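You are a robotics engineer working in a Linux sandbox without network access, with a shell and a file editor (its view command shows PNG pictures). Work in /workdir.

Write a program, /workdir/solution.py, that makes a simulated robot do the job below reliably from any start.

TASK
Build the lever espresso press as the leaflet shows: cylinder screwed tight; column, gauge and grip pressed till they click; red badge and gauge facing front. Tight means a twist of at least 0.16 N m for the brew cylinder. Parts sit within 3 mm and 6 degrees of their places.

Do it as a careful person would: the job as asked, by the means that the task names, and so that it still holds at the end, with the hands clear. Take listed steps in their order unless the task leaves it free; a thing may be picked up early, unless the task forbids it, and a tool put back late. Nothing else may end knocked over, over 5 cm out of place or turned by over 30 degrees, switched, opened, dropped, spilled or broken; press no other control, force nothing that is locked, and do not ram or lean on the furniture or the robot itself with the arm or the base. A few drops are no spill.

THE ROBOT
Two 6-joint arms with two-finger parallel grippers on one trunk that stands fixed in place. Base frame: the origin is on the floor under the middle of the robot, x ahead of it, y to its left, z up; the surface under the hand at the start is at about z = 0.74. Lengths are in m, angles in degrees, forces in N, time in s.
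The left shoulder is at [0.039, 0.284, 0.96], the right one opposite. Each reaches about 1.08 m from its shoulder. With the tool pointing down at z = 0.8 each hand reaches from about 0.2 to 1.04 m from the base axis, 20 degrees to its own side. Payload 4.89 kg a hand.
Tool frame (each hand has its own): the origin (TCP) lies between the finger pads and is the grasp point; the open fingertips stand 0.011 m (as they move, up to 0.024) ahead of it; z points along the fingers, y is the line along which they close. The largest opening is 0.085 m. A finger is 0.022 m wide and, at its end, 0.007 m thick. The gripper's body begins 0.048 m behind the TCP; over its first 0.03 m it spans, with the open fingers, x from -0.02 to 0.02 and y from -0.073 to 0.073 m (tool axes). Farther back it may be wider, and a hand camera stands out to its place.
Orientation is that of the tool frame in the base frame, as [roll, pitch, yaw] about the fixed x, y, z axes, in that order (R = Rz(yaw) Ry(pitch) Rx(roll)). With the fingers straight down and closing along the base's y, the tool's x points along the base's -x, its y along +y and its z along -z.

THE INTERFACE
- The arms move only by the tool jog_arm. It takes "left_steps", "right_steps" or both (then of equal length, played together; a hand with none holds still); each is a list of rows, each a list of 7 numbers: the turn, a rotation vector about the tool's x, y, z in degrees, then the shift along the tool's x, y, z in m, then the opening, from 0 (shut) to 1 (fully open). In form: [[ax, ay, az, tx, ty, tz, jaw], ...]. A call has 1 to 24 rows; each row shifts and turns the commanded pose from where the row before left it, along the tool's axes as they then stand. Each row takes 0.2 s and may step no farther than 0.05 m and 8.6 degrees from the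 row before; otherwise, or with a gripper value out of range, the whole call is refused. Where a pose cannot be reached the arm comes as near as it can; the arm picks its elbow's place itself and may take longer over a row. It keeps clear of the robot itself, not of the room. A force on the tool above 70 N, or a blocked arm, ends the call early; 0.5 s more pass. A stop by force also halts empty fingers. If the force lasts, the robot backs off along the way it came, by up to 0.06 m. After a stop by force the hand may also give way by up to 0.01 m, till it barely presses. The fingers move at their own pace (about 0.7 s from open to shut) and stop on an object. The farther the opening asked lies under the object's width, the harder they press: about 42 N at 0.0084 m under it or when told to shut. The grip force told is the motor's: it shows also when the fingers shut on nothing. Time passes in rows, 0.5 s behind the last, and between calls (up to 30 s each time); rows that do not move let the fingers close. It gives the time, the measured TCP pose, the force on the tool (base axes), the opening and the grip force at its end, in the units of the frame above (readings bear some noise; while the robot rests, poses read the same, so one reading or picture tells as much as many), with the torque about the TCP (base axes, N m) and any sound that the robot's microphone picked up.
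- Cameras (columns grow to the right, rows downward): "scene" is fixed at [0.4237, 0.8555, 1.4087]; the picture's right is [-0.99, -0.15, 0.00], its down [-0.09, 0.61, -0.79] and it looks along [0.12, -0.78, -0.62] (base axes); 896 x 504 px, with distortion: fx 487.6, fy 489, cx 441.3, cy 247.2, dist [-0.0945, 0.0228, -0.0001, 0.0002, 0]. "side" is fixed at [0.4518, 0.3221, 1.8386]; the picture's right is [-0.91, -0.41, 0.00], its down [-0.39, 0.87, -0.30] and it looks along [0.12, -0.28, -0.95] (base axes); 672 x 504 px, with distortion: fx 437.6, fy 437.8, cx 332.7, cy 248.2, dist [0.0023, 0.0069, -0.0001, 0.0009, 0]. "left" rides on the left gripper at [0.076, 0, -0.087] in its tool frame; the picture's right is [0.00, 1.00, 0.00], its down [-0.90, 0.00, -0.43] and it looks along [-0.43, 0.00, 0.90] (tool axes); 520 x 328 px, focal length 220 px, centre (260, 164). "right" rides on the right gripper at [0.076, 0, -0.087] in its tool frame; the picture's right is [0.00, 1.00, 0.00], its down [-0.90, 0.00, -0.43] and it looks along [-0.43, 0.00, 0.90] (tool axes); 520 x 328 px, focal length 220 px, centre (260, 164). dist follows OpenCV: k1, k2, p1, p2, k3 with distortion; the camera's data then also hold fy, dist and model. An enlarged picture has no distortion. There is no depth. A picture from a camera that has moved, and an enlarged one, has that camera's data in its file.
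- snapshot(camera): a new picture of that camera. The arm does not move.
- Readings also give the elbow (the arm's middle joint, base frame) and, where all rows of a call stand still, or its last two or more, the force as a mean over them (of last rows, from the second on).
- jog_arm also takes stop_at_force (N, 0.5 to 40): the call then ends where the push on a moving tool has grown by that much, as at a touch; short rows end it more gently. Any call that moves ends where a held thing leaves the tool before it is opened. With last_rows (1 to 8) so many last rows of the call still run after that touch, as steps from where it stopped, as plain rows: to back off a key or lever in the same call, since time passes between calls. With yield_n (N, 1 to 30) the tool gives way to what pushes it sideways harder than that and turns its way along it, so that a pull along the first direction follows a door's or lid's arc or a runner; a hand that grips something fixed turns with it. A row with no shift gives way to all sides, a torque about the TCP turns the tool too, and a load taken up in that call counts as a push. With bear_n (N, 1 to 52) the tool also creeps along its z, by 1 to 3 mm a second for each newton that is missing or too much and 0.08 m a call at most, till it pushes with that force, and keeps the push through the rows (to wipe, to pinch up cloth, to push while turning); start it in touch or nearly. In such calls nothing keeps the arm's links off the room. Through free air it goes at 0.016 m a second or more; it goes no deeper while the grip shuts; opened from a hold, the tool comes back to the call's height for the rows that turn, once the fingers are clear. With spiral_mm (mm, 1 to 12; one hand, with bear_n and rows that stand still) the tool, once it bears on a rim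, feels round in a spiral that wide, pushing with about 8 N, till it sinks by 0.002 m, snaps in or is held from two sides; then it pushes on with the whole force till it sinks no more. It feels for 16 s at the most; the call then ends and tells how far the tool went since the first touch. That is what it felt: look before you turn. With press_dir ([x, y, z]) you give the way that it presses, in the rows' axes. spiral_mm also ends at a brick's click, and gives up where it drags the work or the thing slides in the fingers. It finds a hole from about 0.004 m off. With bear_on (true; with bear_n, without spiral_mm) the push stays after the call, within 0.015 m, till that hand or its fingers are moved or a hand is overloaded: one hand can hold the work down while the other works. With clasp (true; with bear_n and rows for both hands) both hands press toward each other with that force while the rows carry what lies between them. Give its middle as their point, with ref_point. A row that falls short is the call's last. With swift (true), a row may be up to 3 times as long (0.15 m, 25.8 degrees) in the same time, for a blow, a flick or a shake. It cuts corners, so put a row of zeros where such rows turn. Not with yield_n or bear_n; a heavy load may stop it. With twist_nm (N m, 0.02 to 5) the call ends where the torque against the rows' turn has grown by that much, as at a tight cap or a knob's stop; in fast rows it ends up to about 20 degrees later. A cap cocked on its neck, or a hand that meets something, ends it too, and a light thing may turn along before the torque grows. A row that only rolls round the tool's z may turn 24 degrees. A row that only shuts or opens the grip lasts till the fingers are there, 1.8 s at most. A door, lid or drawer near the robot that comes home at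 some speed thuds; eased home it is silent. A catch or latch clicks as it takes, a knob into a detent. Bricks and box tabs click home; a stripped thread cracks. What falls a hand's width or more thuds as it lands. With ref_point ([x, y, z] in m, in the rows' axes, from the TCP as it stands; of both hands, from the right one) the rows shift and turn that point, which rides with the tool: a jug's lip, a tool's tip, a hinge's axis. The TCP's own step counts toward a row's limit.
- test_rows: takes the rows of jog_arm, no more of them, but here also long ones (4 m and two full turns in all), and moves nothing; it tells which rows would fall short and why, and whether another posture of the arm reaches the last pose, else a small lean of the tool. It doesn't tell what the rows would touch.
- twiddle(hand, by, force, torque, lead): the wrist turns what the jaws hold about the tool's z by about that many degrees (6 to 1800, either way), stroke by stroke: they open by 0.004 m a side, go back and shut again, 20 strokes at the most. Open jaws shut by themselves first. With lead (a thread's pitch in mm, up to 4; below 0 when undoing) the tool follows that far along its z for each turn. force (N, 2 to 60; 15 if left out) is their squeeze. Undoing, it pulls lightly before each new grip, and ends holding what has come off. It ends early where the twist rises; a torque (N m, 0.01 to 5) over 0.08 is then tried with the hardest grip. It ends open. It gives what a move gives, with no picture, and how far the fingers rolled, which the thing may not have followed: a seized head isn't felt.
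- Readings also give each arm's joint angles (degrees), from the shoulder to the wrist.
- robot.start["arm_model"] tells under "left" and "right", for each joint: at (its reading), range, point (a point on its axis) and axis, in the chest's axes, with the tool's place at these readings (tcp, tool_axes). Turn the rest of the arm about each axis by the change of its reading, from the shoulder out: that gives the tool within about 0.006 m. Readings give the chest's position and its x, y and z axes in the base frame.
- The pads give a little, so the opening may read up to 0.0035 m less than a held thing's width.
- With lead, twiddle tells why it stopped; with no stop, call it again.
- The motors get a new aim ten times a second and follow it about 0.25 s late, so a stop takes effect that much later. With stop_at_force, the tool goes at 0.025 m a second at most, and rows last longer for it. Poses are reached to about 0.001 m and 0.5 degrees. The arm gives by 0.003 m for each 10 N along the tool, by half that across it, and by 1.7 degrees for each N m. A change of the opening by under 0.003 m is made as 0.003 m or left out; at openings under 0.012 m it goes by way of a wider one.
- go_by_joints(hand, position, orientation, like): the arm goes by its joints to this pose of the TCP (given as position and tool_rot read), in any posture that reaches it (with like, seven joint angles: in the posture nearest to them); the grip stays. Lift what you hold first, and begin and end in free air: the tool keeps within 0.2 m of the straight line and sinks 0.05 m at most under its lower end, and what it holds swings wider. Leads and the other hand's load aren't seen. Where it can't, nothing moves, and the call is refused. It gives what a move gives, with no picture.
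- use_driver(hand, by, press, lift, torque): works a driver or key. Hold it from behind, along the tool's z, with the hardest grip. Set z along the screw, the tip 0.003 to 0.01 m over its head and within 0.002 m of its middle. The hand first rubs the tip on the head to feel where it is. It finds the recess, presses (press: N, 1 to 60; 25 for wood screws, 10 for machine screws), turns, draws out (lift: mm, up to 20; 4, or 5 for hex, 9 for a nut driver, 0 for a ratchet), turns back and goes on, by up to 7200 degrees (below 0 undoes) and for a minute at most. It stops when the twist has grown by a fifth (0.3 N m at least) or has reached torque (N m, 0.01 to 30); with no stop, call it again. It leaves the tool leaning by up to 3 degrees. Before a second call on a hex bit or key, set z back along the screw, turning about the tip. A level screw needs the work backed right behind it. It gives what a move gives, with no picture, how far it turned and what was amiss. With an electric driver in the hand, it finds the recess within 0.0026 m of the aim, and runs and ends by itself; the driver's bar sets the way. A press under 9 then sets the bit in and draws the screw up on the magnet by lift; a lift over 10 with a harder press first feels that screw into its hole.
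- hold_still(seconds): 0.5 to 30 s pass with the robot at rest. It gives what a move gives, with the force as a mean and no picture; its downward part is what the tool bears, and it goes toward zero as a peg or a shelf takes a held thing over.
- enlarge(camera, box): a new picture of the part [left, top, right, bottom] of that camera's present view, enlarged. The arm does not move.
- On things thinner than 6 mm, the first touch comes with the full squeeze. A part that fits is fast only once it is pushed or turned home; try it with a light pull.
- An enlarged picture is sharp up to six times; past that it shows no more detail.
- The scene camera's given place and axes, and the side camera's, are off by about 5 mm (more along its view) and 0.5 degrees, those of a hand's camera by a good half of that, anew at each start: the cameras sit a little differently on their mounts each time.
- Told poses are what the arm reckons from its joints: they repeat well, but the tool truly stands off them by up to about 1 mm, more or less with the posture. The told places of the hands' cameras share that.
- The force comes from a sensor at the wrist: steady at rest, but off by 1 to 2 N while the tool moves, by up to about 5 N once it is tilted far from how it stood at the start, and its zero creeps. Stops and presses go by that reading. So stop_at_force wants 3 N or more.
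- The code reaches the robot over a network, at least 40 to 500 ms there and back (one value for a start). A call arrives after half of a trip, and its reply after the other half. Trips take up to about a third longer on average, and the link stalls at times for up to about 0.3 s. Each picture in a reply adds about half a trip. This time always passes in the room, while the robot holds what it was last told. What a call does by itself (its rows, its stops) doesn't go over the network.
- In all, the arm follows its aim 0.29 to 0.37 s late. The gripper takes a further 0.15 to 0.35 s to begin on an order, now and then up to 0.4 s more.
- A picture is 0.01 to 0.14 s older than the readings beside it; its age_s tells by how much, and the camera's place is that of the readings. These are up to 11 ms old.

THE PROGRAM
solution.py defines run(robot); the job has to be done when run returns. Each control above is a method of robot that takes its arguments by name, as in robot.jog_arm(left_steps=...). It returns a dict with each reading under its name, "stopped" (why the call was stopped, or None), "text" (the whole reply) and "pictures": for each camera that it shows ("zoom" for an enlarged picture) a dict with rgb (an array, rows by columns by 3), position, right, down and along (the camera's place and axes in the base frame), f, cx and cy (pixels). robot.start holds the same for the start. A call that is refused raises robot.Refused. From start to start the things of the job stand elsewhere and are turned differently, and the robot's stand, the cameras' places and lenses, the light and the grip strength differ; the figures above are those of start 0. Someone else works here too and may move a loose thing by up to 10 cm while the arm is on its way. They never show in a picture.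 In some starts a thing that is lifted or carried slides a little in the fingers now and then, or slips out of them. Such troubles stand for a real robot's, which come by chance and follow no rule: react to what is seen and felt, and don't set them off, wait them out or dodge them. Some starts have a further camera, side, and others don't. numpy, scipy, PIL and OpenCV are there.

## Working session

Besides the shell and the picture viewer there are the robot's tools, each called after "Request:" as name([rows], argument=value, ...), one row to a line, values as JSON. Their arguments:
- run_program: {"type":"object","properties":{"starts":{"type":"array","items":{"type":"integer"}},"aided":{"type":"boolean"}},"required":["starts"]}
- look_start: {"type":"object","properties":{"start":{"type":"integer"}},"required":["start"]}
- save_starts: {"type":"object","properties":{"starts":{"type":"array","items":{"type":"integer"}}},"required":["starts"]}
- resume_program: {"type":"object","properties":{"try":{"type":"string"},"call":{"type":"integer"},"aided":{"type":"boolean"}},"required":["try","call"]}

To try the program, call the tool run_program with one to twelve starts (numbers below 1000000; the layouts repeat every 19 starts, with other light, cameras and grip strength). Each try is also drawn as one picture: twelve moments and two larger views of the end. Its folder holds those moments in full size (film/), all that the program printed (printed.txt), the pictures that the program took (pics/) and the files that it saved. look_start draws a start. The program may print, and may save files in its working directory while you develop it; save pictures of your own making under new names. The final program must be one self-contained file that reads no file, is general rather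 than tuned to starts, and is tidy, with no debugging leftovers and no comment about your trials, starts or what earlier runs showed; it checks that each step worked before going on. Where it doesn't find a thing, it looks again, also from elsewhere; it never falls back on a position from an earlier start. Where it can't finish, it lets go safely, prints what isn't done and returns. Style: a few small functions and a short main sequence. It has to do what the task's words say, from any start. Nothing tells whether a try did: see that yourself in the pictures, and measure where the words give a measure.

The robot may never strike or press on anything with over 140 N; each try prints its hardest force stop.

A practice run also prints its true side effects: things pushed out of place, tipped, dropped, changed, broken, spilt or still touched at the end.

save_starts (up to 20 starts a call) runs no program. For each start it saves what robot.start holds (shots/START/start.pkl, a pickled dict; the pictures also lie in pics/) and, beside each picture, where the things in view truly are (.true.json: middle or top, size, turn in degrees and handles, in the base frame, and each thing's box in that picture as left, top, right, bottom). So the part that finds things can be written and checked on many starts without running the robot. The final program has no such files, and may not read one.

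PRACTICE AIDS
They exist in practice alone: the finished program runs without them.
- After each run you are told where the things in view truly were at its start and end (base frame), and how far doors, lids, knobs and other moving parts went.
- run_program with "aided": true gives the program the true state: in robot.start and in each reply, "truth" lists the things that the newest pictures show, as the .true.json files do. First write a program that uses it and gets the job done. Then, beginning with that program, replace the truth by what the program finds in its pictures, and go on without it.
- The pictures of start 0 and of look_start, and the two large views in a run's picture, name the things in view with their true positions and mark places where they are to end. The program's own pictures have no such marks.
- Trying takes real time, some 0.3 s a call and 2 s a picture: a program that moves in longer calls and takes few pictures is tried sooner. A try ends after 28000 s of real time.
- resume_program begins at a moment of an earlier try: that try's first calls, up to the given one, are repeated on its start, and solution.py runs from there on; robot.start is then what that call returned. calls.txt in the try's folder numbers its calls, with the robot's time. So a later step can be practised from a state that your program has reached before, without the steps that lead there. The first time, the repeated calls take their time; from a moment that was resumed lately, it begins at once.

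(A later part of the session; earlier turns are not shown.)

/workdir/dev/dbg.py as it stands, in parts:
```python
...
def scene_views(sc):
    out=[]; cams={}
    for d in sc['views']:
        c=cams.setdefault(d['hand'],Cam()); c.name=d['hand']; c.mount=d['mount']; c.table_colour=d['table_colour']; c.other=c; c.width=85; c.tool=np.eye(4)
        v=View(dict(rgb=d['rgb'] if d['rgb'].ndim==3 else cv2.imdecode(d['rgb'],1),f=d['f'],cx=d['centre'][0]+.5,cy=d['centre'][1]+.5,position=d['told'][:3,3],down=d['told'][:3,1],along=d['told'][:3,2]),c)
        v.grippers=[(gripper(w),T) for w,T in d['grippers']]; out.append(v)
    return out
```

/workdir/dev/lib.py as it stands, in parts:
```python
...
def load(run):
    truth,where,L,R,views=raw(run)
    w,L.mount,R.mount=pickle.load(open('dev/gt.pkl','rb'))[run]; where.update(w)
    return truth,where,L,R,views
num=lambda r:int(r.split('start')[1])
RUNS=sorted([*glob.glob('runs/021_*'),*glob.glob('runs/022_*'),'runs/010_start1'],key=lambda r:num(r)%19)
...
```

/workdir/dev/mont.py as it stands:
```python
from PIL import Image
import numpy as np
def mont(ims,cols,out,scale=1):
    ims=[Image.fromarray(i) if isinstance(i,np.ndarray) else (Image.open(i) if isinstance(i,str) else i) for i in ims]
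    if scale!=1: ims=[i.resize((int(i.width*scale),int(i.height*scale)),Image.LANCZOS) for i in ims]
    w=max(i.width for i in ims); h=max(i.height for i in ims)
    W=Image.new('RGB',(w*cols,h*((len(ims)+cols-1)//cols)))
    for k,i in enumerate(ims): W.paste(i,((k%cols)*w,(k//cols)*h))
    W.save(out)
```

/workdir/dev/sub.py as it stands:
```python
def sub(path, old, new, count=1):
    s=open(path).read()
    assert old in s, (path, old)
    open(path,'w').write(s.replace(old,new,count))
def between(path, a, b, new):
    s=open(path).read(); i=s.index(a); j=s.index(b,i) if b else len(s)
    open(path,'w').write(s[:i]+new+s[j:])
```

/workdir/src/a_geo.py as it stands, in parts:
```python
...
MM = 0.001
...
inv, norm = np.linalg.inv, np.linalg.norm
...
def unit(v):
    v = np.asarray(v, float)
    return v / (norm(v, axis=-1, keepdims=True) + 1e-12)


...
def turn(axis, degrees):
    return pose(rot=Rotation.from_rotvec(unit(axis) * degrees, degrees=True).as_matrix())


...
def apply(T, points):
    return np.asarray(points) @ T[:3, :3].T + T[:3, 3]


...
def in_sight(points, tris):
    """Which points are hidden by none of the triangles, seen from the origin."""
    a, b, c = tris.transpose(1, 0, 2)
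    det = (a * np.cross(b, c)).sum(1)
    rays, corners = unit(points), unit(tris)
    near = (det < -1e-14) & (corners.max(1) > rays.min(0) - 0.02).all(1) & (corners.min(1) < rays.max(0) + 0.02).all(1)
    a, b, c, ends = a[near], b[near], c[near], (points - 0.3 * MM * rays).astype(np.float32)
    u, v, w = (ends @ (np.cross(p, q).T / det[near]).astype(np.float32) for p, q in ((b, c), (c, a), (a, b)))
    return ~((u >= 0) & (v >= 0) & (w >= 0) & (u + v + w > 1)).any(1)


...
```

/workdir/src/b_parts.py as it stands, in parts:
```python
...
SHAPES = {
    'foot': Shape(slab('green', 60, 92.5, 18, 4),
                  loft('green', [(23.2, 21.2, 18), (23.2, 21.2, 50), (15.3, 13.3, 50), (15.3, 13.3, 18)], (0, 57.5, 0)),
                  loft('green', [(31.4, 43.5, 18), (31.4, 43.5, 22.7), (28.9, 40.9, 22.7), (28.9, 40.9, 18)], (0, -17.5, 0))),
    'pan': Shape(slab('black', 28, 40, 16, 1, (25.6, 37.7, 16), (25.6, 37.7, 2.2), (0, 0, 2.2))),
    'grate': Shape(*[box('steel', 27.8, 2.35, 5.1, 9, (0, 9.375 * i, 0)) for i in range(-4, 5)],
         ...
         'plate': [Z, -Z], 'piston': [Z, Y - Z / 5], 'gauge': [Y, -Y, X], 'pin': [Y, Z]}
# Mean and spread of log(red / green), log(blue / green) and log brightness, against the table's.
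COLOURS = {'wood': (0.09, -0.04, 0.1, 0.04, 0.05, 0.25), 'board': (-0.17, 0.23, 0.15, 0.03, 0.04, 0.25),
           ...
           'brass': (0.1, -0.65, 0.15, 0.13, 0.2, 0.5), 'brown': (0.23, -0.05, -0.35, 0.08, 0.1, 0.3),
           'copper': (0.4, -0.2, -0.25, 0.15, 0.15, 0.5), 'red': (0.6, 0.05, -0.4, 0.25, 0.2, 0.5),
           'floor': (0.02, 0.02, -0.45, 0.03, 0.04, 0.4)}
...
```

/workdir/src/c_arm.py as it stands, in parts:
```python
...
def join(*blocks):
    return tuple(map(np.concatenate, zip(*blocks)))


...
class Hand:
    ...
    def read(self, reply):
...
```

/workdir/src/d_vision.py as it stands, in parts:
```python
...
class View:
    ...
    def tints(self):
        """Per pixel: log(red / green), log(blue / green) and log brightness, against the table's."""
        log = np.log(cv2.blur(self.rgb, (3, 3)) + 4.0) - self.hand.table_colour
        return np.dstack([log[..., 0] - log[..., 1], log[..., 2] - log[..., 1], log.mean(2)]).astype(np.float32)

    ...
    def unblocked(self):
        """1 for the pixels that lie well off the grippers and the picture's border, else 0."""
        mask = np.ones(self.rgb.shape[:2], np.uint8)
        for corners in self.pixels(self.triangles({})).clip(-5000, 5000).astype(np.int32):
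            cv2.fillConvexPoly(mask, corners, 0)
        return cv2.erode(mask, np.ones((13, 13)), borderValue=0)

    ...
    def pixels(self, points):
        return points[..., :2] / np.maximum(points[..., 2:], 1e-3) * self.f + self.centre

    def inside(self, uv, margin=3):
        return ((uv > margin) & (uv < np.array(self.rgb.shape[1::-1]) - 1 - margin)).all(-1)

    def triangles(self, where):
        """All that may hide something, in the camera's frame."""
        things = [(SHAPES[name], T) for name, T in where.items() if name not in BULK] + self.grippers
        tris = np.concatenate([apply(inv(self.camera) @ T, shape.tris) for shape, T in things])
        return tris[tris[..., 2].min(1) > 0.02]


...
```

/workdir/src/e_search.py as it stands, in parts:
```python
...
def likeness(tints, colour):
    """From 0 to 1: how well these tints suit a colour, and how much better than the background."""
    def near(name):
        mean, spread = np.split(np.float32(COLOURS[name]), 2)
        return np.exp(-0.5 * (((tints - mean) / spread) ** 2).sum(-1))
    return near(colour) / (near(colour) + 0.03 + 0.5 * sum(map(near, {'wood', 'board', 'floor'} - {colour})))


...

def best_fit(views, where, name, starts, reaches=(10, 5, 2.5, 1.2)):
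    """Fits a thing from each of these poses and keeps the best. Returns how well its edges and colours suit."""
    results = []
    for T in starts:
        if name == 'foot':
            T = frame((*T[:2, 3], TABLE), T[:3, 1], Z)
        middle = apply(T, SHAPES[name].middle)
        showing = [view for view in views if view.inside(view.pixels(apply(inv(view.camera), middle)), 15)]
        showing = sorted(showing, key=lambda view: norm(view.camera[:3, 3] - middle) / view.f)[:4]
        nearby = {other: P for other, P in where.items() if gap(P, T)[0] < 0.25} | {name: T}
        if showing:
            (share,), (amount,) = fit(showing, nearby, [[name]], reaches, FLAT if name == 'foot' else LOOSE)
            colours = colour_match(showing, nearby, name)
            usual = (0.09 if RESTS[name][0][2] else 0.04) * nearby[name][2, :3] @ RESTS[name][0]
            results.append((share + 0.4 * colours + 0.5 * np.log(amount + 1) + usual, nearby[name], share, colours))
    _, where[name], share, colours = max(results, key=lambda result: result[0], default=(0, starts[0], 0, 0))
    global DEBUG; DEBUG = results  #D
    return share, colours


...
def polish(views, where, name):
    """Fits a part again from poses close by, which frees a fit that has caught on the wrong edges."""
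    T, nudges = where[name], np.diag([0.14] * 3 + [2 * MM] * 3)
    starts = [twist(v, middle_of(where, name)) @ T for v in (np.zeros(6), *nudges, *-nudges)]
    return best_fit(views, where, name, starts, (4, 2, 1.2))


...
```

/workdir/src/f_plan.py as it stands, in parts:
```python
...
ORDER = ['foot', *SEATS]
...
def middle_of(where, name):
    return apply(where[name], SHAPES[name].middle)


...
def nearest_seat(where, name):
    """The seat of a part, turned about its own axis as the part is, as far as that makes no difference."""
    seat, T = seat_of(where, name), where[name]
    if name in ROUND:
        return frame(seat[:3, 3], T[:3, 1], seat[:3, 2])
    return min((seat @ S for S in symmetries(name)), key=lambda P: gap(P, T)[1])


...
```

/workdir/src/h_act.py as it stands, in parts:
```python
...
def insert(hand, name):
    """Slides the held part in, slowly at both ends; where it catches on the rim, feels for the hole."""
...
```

```bash
cd /workdir; for s in 3 4 5; do echo "## $s"; grep " lever: \| pin: \| grip: \|Trouble" runs/024_start$s/printed.txt | grep -v "squeeze\|pre-grasp\|width\|plan" | sed 's/the [a-z]* tool went since the first touch//' | cut -c1-200; done
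```

```text
## 3
[643] lever: inspect 0.76 0.58 moved [-1.88 -2.04  0.15] [ -0.39  -0.14 -15.55] vs truth [ 0.9 -0.4 -1.3] tilt 90
[658] lever: line up [0.81 0.72] moved [0.27 0.49 0.58] [0.39 0.15 1.61] vs truth [-0.4 -0.6  0.2] tilt 92
[665] lever: line up [0.81 0.71] moved [-0.07 -0.03 -0.13] [ 0.02  0.03 -0.05] vs truth [-0.3 -0.6 -0.3] tilt 91
[671] lever: advance left 17.2 [-0.5 -3.6  0.4] 
[672] lever: advance left 5.8 [-1.1 -1.5 -0.1] 
[673] lever: advance left -0.1 [-0.2 -1.6  0.2] stopped in row 9 (right hand): force
[678] lever: check [0.8  0.74] moved [-0.84 -0.72 -0.33] [ 0.2  -0.57  1.82] vs truth [-0.1 -0.3  0.1] tilt 92
[685] pin: inspect 0.73 0.73 moved [-1.46 -2.07 -1.  ] [ 9.96  2.95 -3.23] vs truth [ 0.6  0.6 -1.1] tilt 90
[697] pin: line up [0.72 0.64] moved [ 0.77  0.67 -1.42] [-1.57 -0.84  0.07] vs truth [-0.3  0.3 -0.1] tilt 92
[704] pin: line up [0.71 0.63] moved [ 0.02 -0.04  0.45] [-0.18 -0.15  0.01] vs truth [-0.4  0.1  0.4] tilt 91
[710] pin: advance left 22.4 [-1.1 -0.3 -0.5] 
[711] pin: advance left 6.0 [-0.9 -1.  -0.8] 
[712] pin: advance left 0.5 [-1.3 -2.   0. ] stopped in row 9 (right hand): force
[717] pin: check [0.72 0.72] moved [ 0.13 -1.38 -0.45] [-0.64  0.64 -0.  ] vs truth [-0.2  0.1 -0.6] tilt 92
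[724] grip: inspect 0.77 0.69 moved [ 0.8  -0.06  0.31] [1.57 0.23 2.03] vs truth [ 0.4  0.8 -0.3] tilt 90
[738] grip: line up [0.7 0.6] moved [-0.03  0.25  0.53] [0.4  0.43 0.01] vs truth [ 0.5 -0.1 -0. ] tilt 92
[745] grip: line up [0.72 0.63] moved [-0.03 -0.05 -0.11] [-0.02 -0.02  0.01] vs truth [-0.1  0.4  0.2] tilt 92
[751] grip: advance left 34.3 [-0.6 -0.7 -0.1] 
[752] grip: advance left 11.0 [-0.8 -0.6  0.5] 
[753] grip: advance left 1.2 [-2.2 -0.4 -0.1] stopped in row 14 (right hand): force
[766] grip: relax [-8.7 -0.2  0.6] [ 8.1 -2.8  0. ]
[774] grip: check [0.66 0.68] moved [ 0.16  1.01 -0.35] [-0.47  0.05 -0.  ] vs truth [1.1 0.3 0.7] tilt 92
## 4
[637] lever: inspect 0.81 0.61 moved [ 0.29 -1.39  0.15] [-0.59 -0.01  0.03] vs truth [ 0.  -0.  -1.2] tilt 90
Trouble: the lever slipped out of the fingers.
[652] lever: inspect 0.67 0.72 moved [-0.49  0.73  0.02] [-0.   -0.   -0.21] vs truth [0.8 0.4 0. ] tilt 0
[657] lever: inspect 0.84 0.69 moved [ 2.99 -0.7  -0.64] [-0.07 -1.87  1.23] vs truth [ 0.4 -0.3 -0.8] tilt 90
[671] lever: line up [0.74 0.75] moved [ 0.25  0.74 -0.1 ] [ 0.83 -0.15  0.97] vs truth [ 0.6 -0.5 -0.5] tilt 92
[678] lever: line up [0.81 0.76] moved [ 0.03 -0.22 -0.08] [-0.14  0.11  0.47] vs truth [-0.3 -0.2  0.4] tilt 91
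[684] lever: advance left 22.2 [-0.7 -0.2  0.9] stopped in row 8 (right hand): force
[685] lever: spiral left -0.4 [-0.4 -1.   1.1] : [0.0, -0.001, -0.0225] | stopped in row 4 (right hand): it sank and bears again, or is held from two sides
[686] lever: advance left -0.4 [-0.5 -0.9  3.2] 
[691] lever: check [0.84 0.75] moved [ 0.31 -0.29  0.96] [0.22 0.13 1.18] vs truth [ 0.2 -0.1  0.5] tilt 92
[699] pin: inspect 0.74 0.70 moved [1.08 2.26 0.24] [-1.92  2.97  0.36] vs truth [ 0.4  0.1 -0.1] tilt 90
[711] pin: line up [0.67 0.72] moved [-0.22  0.08 -0.25] [-0.75  0.3  -0.12] vs truth [-0.   0.5 -0.1] tilt 92
[718] pin: line up [0.69 0.72] moved [ 0.1  -0.1   0.14] [ 0.55  0.17 -0.16] vs truth [ 0.7  0.1 -0.3] tilt 91
[724] pin: advance left 26.3 [-1.9  0.5 -0.7] stopped in row 8 (right hand): force
[725] pin: spiral left -0.1 [ 1.8 -3.4 -2.9] : [0.0009, 0.0003, 0.0003]
[726] pin: advance left -0.1 [-0.7 -0.6 -0.8] stopped in row 3 (right hand): force
[731] pin: check [0.72 0.69] moved [ 0.31 -1.64 -0.04] [ 0.35 -0.2  -0.  ] vs truth [-0.5  0.8 -0.9] tilt 92
[738] grip: inspect 0.74 0.70 moved [-0.13  1.95  0.55] [2.9  0.31 7.75] vs truth [0.8 0.7 0.1] tilt 90
[754] grip: line up [0.8  0.63] moved [-0.11  0.59  0.95] [ 1.07 -0.23 -0.23] vs truth [0.4 0.4 0.1] tilt 93
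[761] grip: line up [0.69 0.66] moved [-0.1   0.2   0.45] [ 0.21  0.29 -0.08] vs truth [-0.4  0.8  0.8] tilt 92
[767] grip: advance left 35.2 [-0.2 -0.1 -0.3] 
[768] grip: advance left 10.4 [-0.6 -0.4 -0.2] 
[769] grip: advance left 0.8 [-1.5 -0.3 -0.5] stopped in row 13 (right hand): force
[783] grip: relax [-8.4 -0.3  0.5] [11.5 -0.9  0.3]
[792] grip: check [0.72 0.72] moved [-0.24  0.14 -1.62] [-0.6   0.07 -0.  ] vs truth [ 1.  -0.1  0.2] tilt 92
## 5
Trouble: the basket is not where it was.
[642] lever: inspect 0.77 0.64 moved [-0.88 -0.49  0.05] [ 0.14  0.06 -5.26] vs truth [ 0.1  0.3 -1.1] tilt 90
[659] lever: line up [0.8  0.73] moved [-0.76  1.18  1.42] [ 0.33  0.06 -1.41] vs truth [ 0.6 -0.4  0.2] tilt 92
[666] lever: line up [0.81 0.69] moved [-0.22  0.   -0.09] [ 0.01 -0.26 -0.44] vs truth [-0.5 -0.1  0. ] tilt 91
[672] lever: advance left 22.1 [0.2 1.2 0.9] stopped in row 7 (right hand): force
[673] lever: spiral left -0.4 [0.7 0.9 1. ] : [-0.0023, -0.0003, -0.0228] | stopped in row 4 (right hand): it sank and bears again, or is held from two sides
[674] lever: advance left -0.5 [0.5 1.1 3.2] 
[680] lever: check [0.74 0.74] moved [ 1.68 -0.78  1.63] [0.19 0.94 3.02] vs truth [ 0.2 -0.7 -0.1] tilt 92
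[689] pin: inspect 0.75 0.73 moved [-0.78  0.17 -0.76] [ 4.65 -2.18  1.15] vs truth [ 0.5  0.3 -0.3] tilt 90
[703] pin: line up [0.71 0.67] moved [-0.74  0.62 -0.63] [-1.48  0.23  0.04] vs truth [ 0.9 -0.7 -0.1] tilt 92
[710] pin: line up [0.71 0.71] moved [0.38 0.1  0.74] [-0.26  0.71 -0.03] vs truth [ 0.4 -0.5  0.1] tilt 91
[716] pin: advance left 23.2 [ 1.   0.8 -0.1] 
[717] pin: advance left 18.0 [ 0.6  0.5 -0.4] stopped in row 4 (right hand): force
[718] pin: spiral left 17.1 [ 8.8 -4.   0.9] : [-0.0005, 0.0012, -0.0005]
[719] pin: advance left 17.2 [ 1.5  0.3 -0.2] stopped in row 4 (right hand): force
[720] pin: spiral left 16.1 [ 7.2 -3.2  1.4] : [0.0007, 0.0009, -0.001]
Trouble: the pin did not go in.
[725] pin: inspect 0.65 0.80 moved [-0.24 -0.05  0.02] [-0.   -0.    0.08] vs truth [-0.3 -0.6 -0. ] tilt 0
[730] pin: regard 0.69 moved [ 0.87  1.58 -1.73] [-4.62 -1.14  3.48] vs truth [ 0.2 -0.2  0.5] tilt 92
[741] pin: inspect 0.62 0.73 moved [ 3.66 -2.74 -0.66] [5.38 0.94 5.21] vs truth [-0.2 -0.7 -2.4] tilt 90
[755] pin: line up [0.64 0.63] moved [-0.03  2.91 -0.88] [-3.58 -0.71  0.11] vs truth [-0.2 -0.1  0.2] tilt 95
[762] pin: line up [0.65 0.66] moved [ 0.04 -0.1  -0.17] [-0.86 -0.14  0.07] vs truth [-0.4 -0.3  0.5] tilt 92
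[768] pin: advance left 26.7 [ 0.5  1.2 -0.4] stopped in row 10 (right hand): force
[769] pin: spiral left 17.8 [1.5 0.6 0.1] : [-0.0009, 0.0002, -0.0038] | stopped in row 4 (right hand): it sank and bears again, or is held from two sides
[770] pin: advance left 17.7 [ 0.6  0.5 -0.1] stopped in row 2 (right hand): force
[771] pin: spiral left 16.7 [ 6.9 -2.9 -1.5] : [-0.0003, 0.0013, 0.0017]
[772] pin: advance left 16.8 [ 3.5 -0.4 -0.4] stopped in row 4 (right hand): force
[773] pin: spiral left 8.4 [-0.3  0.  -0.2] : [0.0036, 0.0084, 0.0015] | stopped in row 4 (right hand): it sank and bears again, or is held from two sides
Trouble: the pin did not go in.
[778] pin: inspect 0.63 0.78 moved [0.13 0.25 0.  ] [-0.    0.    0.35] vs truth [-0.2  0.2 -0. ] tilt 0
[783] pin: regard 0.69 moved [ 0.28  0.94 -1.86] [ 1.95  0.35 -2.75] vs truth [ 0.1 -0.   0.5] tilt 86
[794] pin: inspect 0.65 0.70 moved [-0.25 -2.53 -0.6 ] [ 3.36  1.71 -4.78] vs truth [-1.1 -0.3 -2.9] tilt 90
[808] pin: line up [0.63 0.61] moved [-0.92  1.77 -1.39] [-1.52 -1.54 -0.09] vs truth [ 0.6  0.3 -0.4] tilt 93
[815] pin: line up [0.62 0.65] moved [0.11 0.04 0.2 ] [ 0.58 -0.31  0.08] vs truth [ 0.7 -0.2 -0.6] tilt 92
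[821] pin: advance left 26.3 [ 0.7 -0.2 -0.4] stopped in row 10 (right hand): force
[822] pin: spiral left 1.1 [ 0.3 -1.   0.6] : [0.0003, 0.0254, -0.0002] | stopped in row 4 (right hand): it sank and bears again, or is held from two sides
[823] pin: advance left 1.2 [ 0.2 -0.4  0.2] stopped in row 4 (right hand): force
[828] pin: check [0.77 0.67] moved [ 0.01 -1.41 -0.79] [0.11 0.4  0.  ] vs truth [ 0.4  0.4 -0.6] tilt 92
[835] grip: inspect 0.81 0.70 moved [-0.22  0.4   1.35] [ 2.86  0.33 -1.93] vs truth [ 0.4 -0.2 -0.7] tilt 90
[853] grip: line up [0.74 0.6 ] moved [-0.42  0.92  1.11] [0.1  0.1  0.17] vs truth [-1.2  0.6  1.6] tilt 92
[860] grip: line up [0.75 0.61] moved [-0.2  -0.22 -0.46] [ 0.01 -0.04  0.07] vs truth [-0.3  0.5  1.2] tilt 91
[866] grip: advance left 37.9 [-0.6  1.4 -0.5] stopped in row 8 (right hand): force
[867] grip: spiral left 37.6 [-5.1  1.1 -1.2] : [0.0003, -0.0027, -0.0002]
[868] grip: advance left 37.8 [-1.2  1.1 -0.6] stopped in row 3 (right hand): force
[869] grip: spiral left 37.8 [-3.9  0.6 -0.4] : [0.0, -0.0023, 0.0006]
[870] grip: advance left 37.9 [-0.9  0.5 -0.9] stopped in row 3 (right hand): force
[871] grip: spiral left 37.7 [-2.7  1.1 -1.2] : [0.0001, -0.0023, 0.0004]
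Trouble: the grip did not go in.
[876] grip: inspect 0.56 0.69 moved [ 0.36 -0.81 -0.04] [ 0.01 -0.    0.17] vs truth [ 0.1 -0.3 -0. ] tilt 0
[883] grip: regard 0.64 moved [-0.35 -0.37 -0.92] [-0.73 -0.23  4.7 ] vs truth [ 0.7 -0.2  1.1] tilt 92
[888] grip: line up [0.78 0.58] moved [ 0.79 -0.84 -0.11] [ 1.   -0.13 -0.25] vs truth [ 1.1 -0.8 -0.2] tilt 93
[895] grip: line up [0.73 0.59] moved [-0.15 -0.29  0.01] [ 0.09 -0.15 -0.1 ] vs truth [ 0.5 -0.  -0.1] tilt 92
[901] grip: advance left 36.3 [-3.3  0.2 -0.5] 
[902] grip: advance left 36.3 [-1.2  0.7 -0.7] stopped in row 2 (right hand): force
[903] grip: spiral left -0.4 [-1.5  0.5 -0.4] : [0.0365, -0.0005, 0.0011] | stopped in row 4 (right hand): it sank and bears again, or is held from two sides
[904] grip: advance left -0.5 [-1.5  0.8 -0.5] stopped in row 3 (right hand): force
[921] grip: relax [-12.4   1.    1.4] [16.4 -1.2 -1.1]
[932] grip: check [0.67 0.64] moved [ 0.54  0.12 -1.89] [0.39 0.64 0.  ] vs truth [ 1.4  0.3 -0.2] tilt 92
```

```bash
cd /workdir; ls runs/024_start5 | grep -v "jpg\|state_"; for s in 3 4 5; do echo "## $s"; cat runs/024_start$s/*.txt | grep -i "at the end\|lever grip\|hinge pin" | head -8 | cut -c1-250; done; python3 - <<'P'
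import pickle
for s in (3,4,5):
    sc=pickle.load(open(f'/workdir/runs/024_start{s}/scenes.pkl','rb'))[-1]
    for n in ('foot','column','arm','piston','lever','pin','grip'): print(s,n,{k:v for k,v in sc['truth'][n].items() if k in('centre','yaw','tilt')})
P
```

```text
calls.txt
film
film.png
pics
printed.txt
scenes.pkl
solution.py
## 3
## 4
## 5
3 foot {'centre': [0.548, 0.027, 0.765], 'yaw': -90.0, 'tilt': 0}
3 column {'centre': [0.605, 0.027, 0.863], 'yaw': -90.0, 'tilt': 0}
3 arm {'centre': [0.561, 0.01, 0.869], 'yaw': -90.0, 'tilt': 1}
3 piston {'centre': [0.529, 0.026, 0.911], 'yaw': -49.0, 'tilt': 1}
3 lever {'centre': [0.536, 0.027, 0.953], 'yaw': -90.0, 'tilt': 92}
3 pin {'centre': [0.605, 0.017, 0.955], 'yaw': 170.0, 'tilt': 92}
3 grip {'centre': [0.455, 0.027, 0.951], 'yaw': -90.0, 'tilt': 92}
4 foot {'centre': [0.571, 0.034, 0.765], 'yaw': -90.0, 'tilt': 0}
4 column {'centre': [0.629, 0.034, 0.863], 'yaw': -89.0, 'tilt': 0}
4 arm {'centre': [0.585, 0.017, 0.869], 'yaw': -89.0, 'tilt': 1}
4 piston {'centre': [0.553, 0.034, 0.911], 'yaw': -56.0, 'tilt': 1}
4 lever {'centre': [0.56, 0.034, 0.953], 'yaw': -89.0, 'tilt': 92}
4 pin {'centre': [0.628, 0.025, 0.955], 'yaw': 9.0, 'tilt': 92}
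4 grip {'centre': [0.479, 0.033, 0.951], 'yaw': -89.0, 'tilt': 92}
5 foot {'centre': [0.57, -0.005, 0.765], 'yaw': -90.0, 'tilt': 0}
5 column {'centre': [0.627, -0.005, 0.863], 'yaw': -90.0, 'tilt': 0}
5 arm {'centre': [0.583, -0.021, 0.869], 'yaw': -90.0, 'tilt': 1}
5 piston {'centre': [0.552, -0.004, 0.911], 'yaw': 169.0, 'tilt': 1}
5 lever {'centre': [0.558, -0.007, 0.953], 'yaw': -89.0, 'tilt': 92}
5 pin {'centre': [0.627, -0.015, 0.955], 'yaw': 3.0, 'tilt': 92}
5 grip {'centre': [0.477, -0.009, 0.951], 'yaw': -88.0, 'tilt': 92}
```

```bash
cd /workdir; export OMP_NUM_THREADS=1 OPENBLAS_NUM_THREADS=1; rm -rf bak/src_025; cp -r src bak/src_025; cat > /tmp/ed.py <<'P'
import sys; sys.path.insert(0,'dev')
from sub import *
# ---- front / back
sub('src/b_parts.py',"# Mean and spread of log",'''# The dial and the badge: what tells the front of these two parts from their back.
FACES = {'gauge': np.array([(x, -9.1, 38 + z) for x, z in np.mgrid[-17:17:0.7, -17:17:0.7].reshape(2, -1).T
                            if np.hypot(x, z) < 17]),
         'column': np.mgrid[-6:6:0.5, -13.4:-13, 52:72:0.5].reshape(3, -1).T}
# Mean and spread of log''')
sub('src/e_search.py',"def best_fit(",'''def back_to_front(views, where, name):
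    """Whether the dial's fine marks, or the badge's red, show on the part's back, or fail to show on its front."""
    votes = 0
    for view, side in product(views, (1, -1) if name in FACES else ()):
        T = inv(view.camera) @ where[name]
        points = apply(T, FACES[name] * (1, side, 1) * MM)
        uv = view.pixels(points)
        u, v = np.rint(uv[view.inside(uv) & in_sight(points, view.triangles(where))]).astype(int).T
        if view.unblocked[v, u].sum() > 300 and side * T[:3, 1] @ unit(points[0]) > 0.3 and view.f > 1200 * points[0, 2]:
            grey, size = view.image.mean(2), max(int(2.5 * MM * view.f / points[0, 2]) | 1, 5)
            marks = cv2.morphologyEx(grey, cv2.MORPH_BLACKHAT, np.ones((size, size))) / grey
            shown = marks[v, u] > 0.04 if name == 'gauge' else likeness(view.tints[v, u], 'red') > 0.5
            SEEN.append((side, shown[view.unblocked[v, u] > 0].mean(), view.f / points[0, 2] / 1000))  #D
            votes += side if shown[view.unblocked[v, u] > 0].mean() > 0.05 else -side
    return votes < 0


SEEN = []  #D
def best_fit(''')
P
python3 /tmp/ed.py; cat > dev/t.py <<'P'
exec(open('dev/lib.py').read())
def marks(vs,where,n):
    SEEN.clear(); r=back_to_front(vs,where,n)
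    return ('FLIP ' if r else '')+' '.join(f"{'F' if s>0 else 'b'}{m*100:.0f}@{f:.1f}" for s,m,f in SEEN)
for n in ('gauge','column'):
  for run in sorted(glob.glob('runs/0[12]*/scenes.pkl')):
    scs=[s for s in pickle.load(open(run,'rb')) if s['names'][0]==n]
    if scs: print(n,run[5:-11],' | '.join(sc['msg'][:4]+' '+marks(scene_views(sc),sc['where'],n) for sc in scs[:9]))
for run in RUNS:
    truth,where,L,R,views=load(run)
    print(num(run),*[marks([v for v in views if v.tag.endswith(n)],where,n)+' /' for n in('gauge','column')])
P
python3 dev/t.py
```

```text
gauge 019_start1 insp b0@4.1 b0@4.0 | pre- b0@3.5 | pre- b0@4.2 | line  | line  | chec F14@3.2
gauge 023_start2 insp b0@4.0 b0@3.9 | pre- b0@3.4 | pre- b0@3.9 | line  | line  | chec F10@3.2
gauge 024_start3 insp b0@3.9 b0@3.9 | pre- b0@3.4 | pre- b0@3.6 | line  | line  | chec F10@3.2
gauge 024_start4 insp b0@4.1 b0@4.1 | pre- b0@3.5 | pre- b0@4.3 | line  | line  | chec F12@3.2
gauge 024_start5 insp FLIP F0@3.9 F0@4.1 | pre- FLIP F0@3.3 | pre- FLIP F1@4.0 | line  | line  | chec FLIP F0@3.2
column 013_start1 insp b0@1.4 b0@1.3 | pre- b0@2.6 | pre-  | line F99@3.6 | line F71@3.4 | chec 
column 023_start0 insp b0@1.5 b0@1.4 | pre-  | line  | line F50@4.3
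column 023_start2 insp b0@1.4 b0@1.4 | pre- b2@2.8 | pre-  | line F99@3.5 | line F100@3.4 | insp  | chec 
column 024_start3 insp b0@1.6 b0@1.4 | pre-  | pre-  | line  | line  | chec 
column 024_start4 insp b0@1.4 b0@1.4 | pre- b0@3.7 | pre- b0@6.0 | line  | line  | chec FLIP F0@1.2
column 024_start5 insp b0@1.3 b0@1.4 | pre-  | line b0@3.5 | line b0@3.4 F100@4.3 | chec F29@1.2
column 024_start6 insp b0@1.4 b0@1.4 | pre-  | pre-  | line F100@3.8 | line F100@3.5 | chec FLIP F0@1.2
19 b0@3.9 b0@4.0 / b0@1.5 b0@1.6 b0@1.5 /
1 b0@4.1 b0@4.0 / b0@1.4 b0@1.3 /
21 b0@4.0 b0@3.9 / b0@1.4 b0@1.4 b0@1.6 /
22 b0@3.8 b0@4.0 b0@4.0 / b0@1.5 b0@1.6 b0@1.4 /
23 b0@4.1 b0@4.0 / b0@1.4 b0@1.5 b0@1.5 /
24 b0@4.1 b0@4.1 / b0@1.5 b0@1.4 /
25 b0@4.2 / b0@1.4 b0@1.5 /
26 b0@4.0 b0@4.1 / b0@1.4 b0@1.5 b0@1.4 /
27 b0@4.0 / b0@1.6 b0@1.4 b0@1.4 /
28 b0@4.1 b0@4.1 b0@4.0 / b0@1.5 b0@1.3 b0@1.4 /
29 b0@3.9 b0@4.0 b1@4.0 / b39@1.4 b0@1.4 b0@1.6 /
11 b0@3.9 b0@3.9 b0@4.1 / b0@1.5 b0@1.6 b0@1.4 /
12 b0@3.9 b0@3.9 b0@4.1 / b0@1.6 b0@1.5 b0@1.4 /
13 b0@3.8 b0@3.9 / b0@1.5 b0@1.4 b0@1.3 /
14 b0@4.2 b0@4.0 b0@4.1 / b0@1.4 b0@1.3 b0@1.5 /
15 b0@4.1 b0@4.0 b0@4.0 / b0@1.6 b0@1.4 b0@1.4 /
16 b0@4.0 b0@4.0 / b0@1.4 b0@1.5 b0@1.6 /
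17 b0@3.9 b0@4.0 b0@4.1 / b0@1.3 b0@1.4 /
18 b0@4.1 b0@4.0 / b0@1.6 b0@1.5 b0@1.5 /
```

```bash
cd /workdir; export OMP_NUM_THREADS=1 OPENBLAS_NUM_THREADS=1; cat > dev/t.py <<'P'
exec(open('dev/lib.py').read())
ims=[]
def crop(v,where):
    uv=v.pixels(apply(inv(v.camera)@where['column'],np.array([0,0,.062]))).astype(int)
    for side in (1,-1):
        T=inv(v.camera)@where['column']; p=apply(T,FACES['column']*(1,side,1)*MM); q=v.pixels(p); ok=v.inside(q)&in_sight(p,v.triangles(where))
        if ok.sum()>100:
            u,w=np.rint(q[ok]).astype(int).T; print(side,ok.sum(),side*T[:3,1]@unit(p[0]),np.median(v.tints[w,u],0),np.median(v.rgb[w,u],0))
    return cv2.resize(cv2.getRectSubPix(v.rgb,(120,120),(float(uv[0]),float(uv[1]))),None,fx=2,fy=2)
for run in('024_start4','024_start6','024_start5','023_start0'):
    sc=[s for s in pickle.load(open(f'runs/{run}/scenes.pkl','rb')) if s['names'][0]=='column'][-1]
    print(run); ims.append(crop(scene_views(sc)[-1],sc['where']))
truth,where,L,R,views=load('runs/022_start29')
ims+=[crop(v,where) for v in views if v.tag.endswith('column')][:1]
cv2.imwrite('/tmp/a.png',np.hstack(ims)[...,::-1])
P
python3 dev/t.py
```

```text
024_start4
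1 960 0.7201582809365179 [ 1.13 -0.39 -1.12] [88. 22. 10.]
-1 312 -0.7644012777142608 [ 0.01 -0.1  -0.61] [62. 53. 37.]
024_start6
1 960 0.7233803837673508 [ 1.14 -0.39 -1.12] [93. 24. 11.]
-1 312 -0.7678879778680233 [ 0.09 -0.09 -0.61] [68. 56. 39.]
024_start5
1 960 0.7266150484274513 [ 1.05 -0.28 -1.02] [115.  31.  17.]
-1 312 -0.7695898061503534 [ 0.05 -0.06 -0.48] [93. 76. 54.]
023_start0
1 692 0.7872033437704703 [ 1.11 -0.25 -0.81] [108.  27.  14.]
-1 960 0.8647011589962412 [-0.05  0.11 -0.41] [80. 73. 63.]
-1 960 0.8673234090676316 [-0.12  0.22  0.6 ] [208. 205. 198.]
-1 960 0.9236064287327406 [-0.13  0.25  0.82] [255. 255. 255.]
```

View /tmp/a.png

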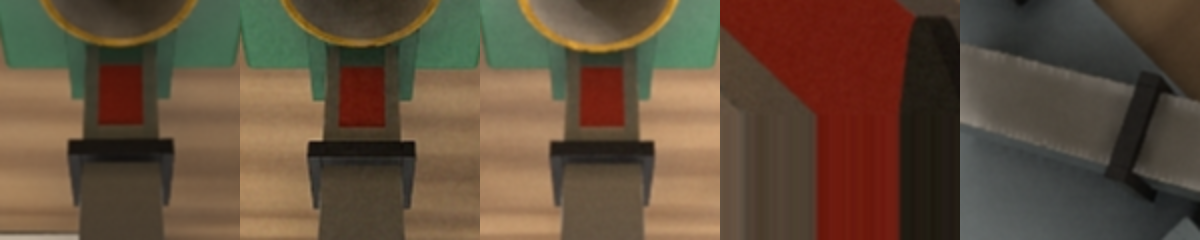

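```bash
cd /workdir; export OMP_NUM_THREADS=1 OPENBLAS_NUM_THREADS=1; grep -n "back_to_front" src/*.py | head -3; cat > /tmp/ed.py <<'P'
import sys; sys.path.insert(0,'dev')
from sub import *
between('src/e_search.py',"def back_to_front(","def best_fit(",'''def back_to_front(views, where, name):
    """Whether the dial's fine marks, or the badge's red, show on the part's back or are missing from its front."""
    votes = 0
    for view, side in product(views, (1, -1) if name in FACES else ()):
        T = inv(view.camera) @ where[name]
        points = apply(T, FACES[name] * (1, side, 1) * MM)
        uv, scale = view.pixels(points), view.f * MM / norm(points[0])
        u, v = np.rint(uv[view.inside(uv) & in_sight(points, view.triangles(where))]).astype(int).T
        u, v = (k[view.unblocked[v, u] > 0] for k in (u, v))
        if len(u) > 300 and side * T[:3, 1] @ unit(points[0]) > 0.3 and scale > {'gauge': 2.2, 'column': 1}[name]:
            grey = view.image.mean(2)
            marks = cv2.morphologyEx(grey, cv2.MORPH_BLACKHAT, np.ones((int(2.5 * scale) | 1,) * 2)) / grey
            shown = (marks[v, u] > 0.04).mean() > 0.045 if name == 'gauge' else np.median(view.tints[v, u, 0]) > 0.55
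            votes += side if shown else -side
    return votes < 0


''')
sub('src/b_parts.py',"'red': (0.6, 0.05, -0.4, 0.25, 0.2, 0.5)","'red': (0.8, -0.1, -0.6, 0.33, 0.25, 0.55)")
sub('src/a_geo.py','''    rays, corners = unit(points), unit(tris)
    near = (det < -1e-14) & (corners.max(1) > rays.min(0) - 0.02).all(1) & (corners.min(1) < rays.max(0) + 0.02).all(1)
    a, b, c, ends = a[near], b[near], c[near], (points - 0.3 * MM * rays).astype(np.float32)
''','''    rays, corners = (p[..., :2] / np.maximum(p[..., 2:], MM) for p in (points, tris))
    near = (det < -1e-14) & (corners.max(1) > rays.min(0)).all(1) & (corners.min(1) < rays.max(0)).all(1)
    a, b, c, ends = a[near], b[near], c[near], (points - 0.3 * MM * unit(points)).astype(np.float32)
''')
sub('src/e_search.py','''    T, nudges = where[name], np.diag([0.14] * 3 + [2 * MM] * 3)
''','''    if back_to_front(views, where, name):
        where[name] = where[name] @ turn(Z, 180)
    T, nudges = where[name], np.diag([0.14] * 3 + [2 * MM] * 3)
''')
P
python3 /tmp/ed.py; cat > dev/t.py <<'P'
exec(open('dev/lib.py').read())
def marks(vs,where,n):
    return ('FLIP' if back_to_front(vs,where,n) else '')+('ok' if back_to_front(vs,where|{n:where[n]@turn(Z,180)},n) else '')
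for n in ('gauge','column'):
  for run in sorted(glob.glob('runs/0[12]*/scenes.pkl')):
    scs=[s for s in pickle.load(open(run,'rb')) if s['names'][0]==n]
    if scs: print(n,run[5:-11],' | '.join(sc['msg'][:4]+' '+marks(scene_views(sc),sc['where'],n) for sc in scs[:9]))
for run in RUNS:
    truth,where,L,R,views=load(run)
    print(num(run),*[marks([v for v in views if v.tag.endswith(n)],where,n)+' /' for n in('gauge','column')],end=' ')
P
python3 dev/t.py
```

```text
src/e_search.py:158:def back_to_front(views, where, name):
gauge 019_start1 insp ok | pre- ok | pre- ok | line  | line  | chec ok
gauge 023_start2 insp ok | pre- ok | pre- ok | line  | line  | chec ok
gauge 024_start3 insp ok | pre- ok | pre- ok | line  | line  | chec ok
gauge 024_start4 insp ok | pre- ok | pre- ok | line  | line  | chec ok
gauge 024_start5 insp FLIP | pre- FLIP | pre- FLIP | line  | line  | chec FLIP
column 013_start1 insp ok | pre- ok | pre-  | line ok | line ok | chec ok
column 023_start0 insp ok | pre-  | line  | line ok
column 023_start2 insp ok | pre- ok | pre-  | line ok | line ok | insp  | chec 
column 024_start3 insp ok | pre-  | pre-  | line  | line  | chec ok
column 024_start4 insp ok | pre- ok | pre- ok | line  | line  | chec ok
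column 024_start5 insp ok | pre-  | line ok | line ok | chec ok
column 024_start6 insp ok | pre-  | pre-  | line ok | line ok | chec ok
19 ok / ok / 1 ok / ok / 21 ok / ok / 22 ok / ok / 23 ok / ok / 24 ok / ok / 25 ok / ok / 26 ok / ok / 27 ok / ok / 28 ok / ok / 29 ok / ok / 11 ok / ok / 12 ok / ok / 13 ok / ok / 14 ok / ok / 15 ok / ok / 16 ok / ok / 17 ok / ok / 18 ok / ok / 
```

```bash
cd /workdir; export OMP_NUM_THREADS=1 OPENBLAS_NUM_THREADS=1; cat > dev/seats.py <<'P'
# offsets from the nominal seat (press axes, mm) seen at the checks; and tool travel of the spirals
exec(open('dev/lib.py').read())
out={}
for run in [r for p in sys.argv[1:] for r in sorted(glob.glob(f'runs/{p}*/scenes.pkl'))]:
    for sc in pickle.load(open(run,'rb')):
        if sc['msg'].startswith('check'):
            n=sc['names'][0]; w=sc['where']; S=nearest_seat(w,n); R=w['foot'][:3,:3]
            d=(middle_of(w,n)-apply(S,SHAPES[n].middle))@R*1000; r=Rotation.from_matrix(w[n][:3,:3]@S[:3,:3].T).as_rotvec(degrees=True)@R
            c=(apply(inv(w['column']),middle_of(w,n))*1000) if ORDER.index(n)>4 else np.zeros(3)
            out.setdefault(n,[]).append([*d,*r,*c])
for n,v in out.items(): v=np.array(v); print(f'{n:9s}',len(v),'mean',v.mean(0)[:6],'sd',v.std(0)[:6],'in column',v.mean(0)[6:])
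P
python3 dev/seats.py 023 024
```

```text
pan       6 mean [-0.03  0.29 -0.12  0.18  0.58 -0.14] sd [0.31 0.34 0.6  0.12 0.9  0.47] in column [0. 0. 0.]
grate     6 mean [ 0.27  0.36 -0.1   0.17 -0.48  0.08] sd [0.28 0.43 0.71 0.23 0.87 0.21] in column [0. 0. 0.]
beaker    6 mean [ 0.41  0.05  0.26 -0.26 -0.13  0.  ] sd [0.61 0.29 0.19 0.14 0.17 0.  ] in column [0. 0. 0.]
column    5 mean [-0.03 -0.02  0.36  0.11 -0.09 -0.06] sd [0.18 0.1  0.4  0.1  0.07 0.39] in column [0. 0. 0.]
arm       5 mean [-0.05  0.01 -0.29  0.97 -0.05 -0.15] sd [0.3  0.09 0.04 0.12 0.24 0.28] in column [ 16.05 -44.14 110.71]
basket    5 mean [ 0.26  0.1   0.08 -0.11  0.08  0.  ] sd [0.18 0.2  0.06 0.12 0.2  0.  ] in column [  0.14 -74.68 100.75]
plate     5 mean [-0.43  0.03  0.1   0.13  0.02  0.  ] sd [0.87 0.17 0.05 0.11 0.09 0.  ] in column [ -0.28 -74.88 115.85]
cylinder  5 mean [ 0.01  0.1  -0.27 -0.18  0.03  0.  ] sd [0.13 0.12 0.18 0.1  0.27 0.  ] in column [ -0.13 -75.28 135.41]
sleeve    5 mean [-0.01 -0.28  0.1   0.27  0.01  0.  ] sd [0.24 0.26 0.16 0.17 0.13 0.  ] in column [ -0.14 -75.62 139.51]
piston    4 mean [ 0.13 -0.06 -0.12  0.44  0.17  0.  ] sd [0.42 0.13 0.02 0.1  0.11 0.  ] in column [ -0.12 -75.63 153.11]
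gauge     4 mean [ 0.04 -0.07 -0.19 -0.01  0.4   0.19] sd [0.17 0.09 0.35 0.22 0.22 0.19] in column [ 55.81 -75.64 134.05]
lever     4 mean [ 0.14 -0.52 -0.63  0.23 -1.89 -0.04] sd [0.98 0.81 0.19 0.05 0.7  0.58] in column [  0.14 -69.99 195.15]
pin       4 mean [ 0.38 -0.03 -1.42  0.    0.22  0.27] sd [0.28 0.08 0.16 0.   0.42 0.33] in column [  9.18  -0.03 196.38]
grip      3 mean [ 0.12  1.28  0.45 -0.23 -0.    0.2 ] sd [0.32 0.68 0.41 0.43 0.01 0.33] in column [   0.74 -149.1   193.24]
```

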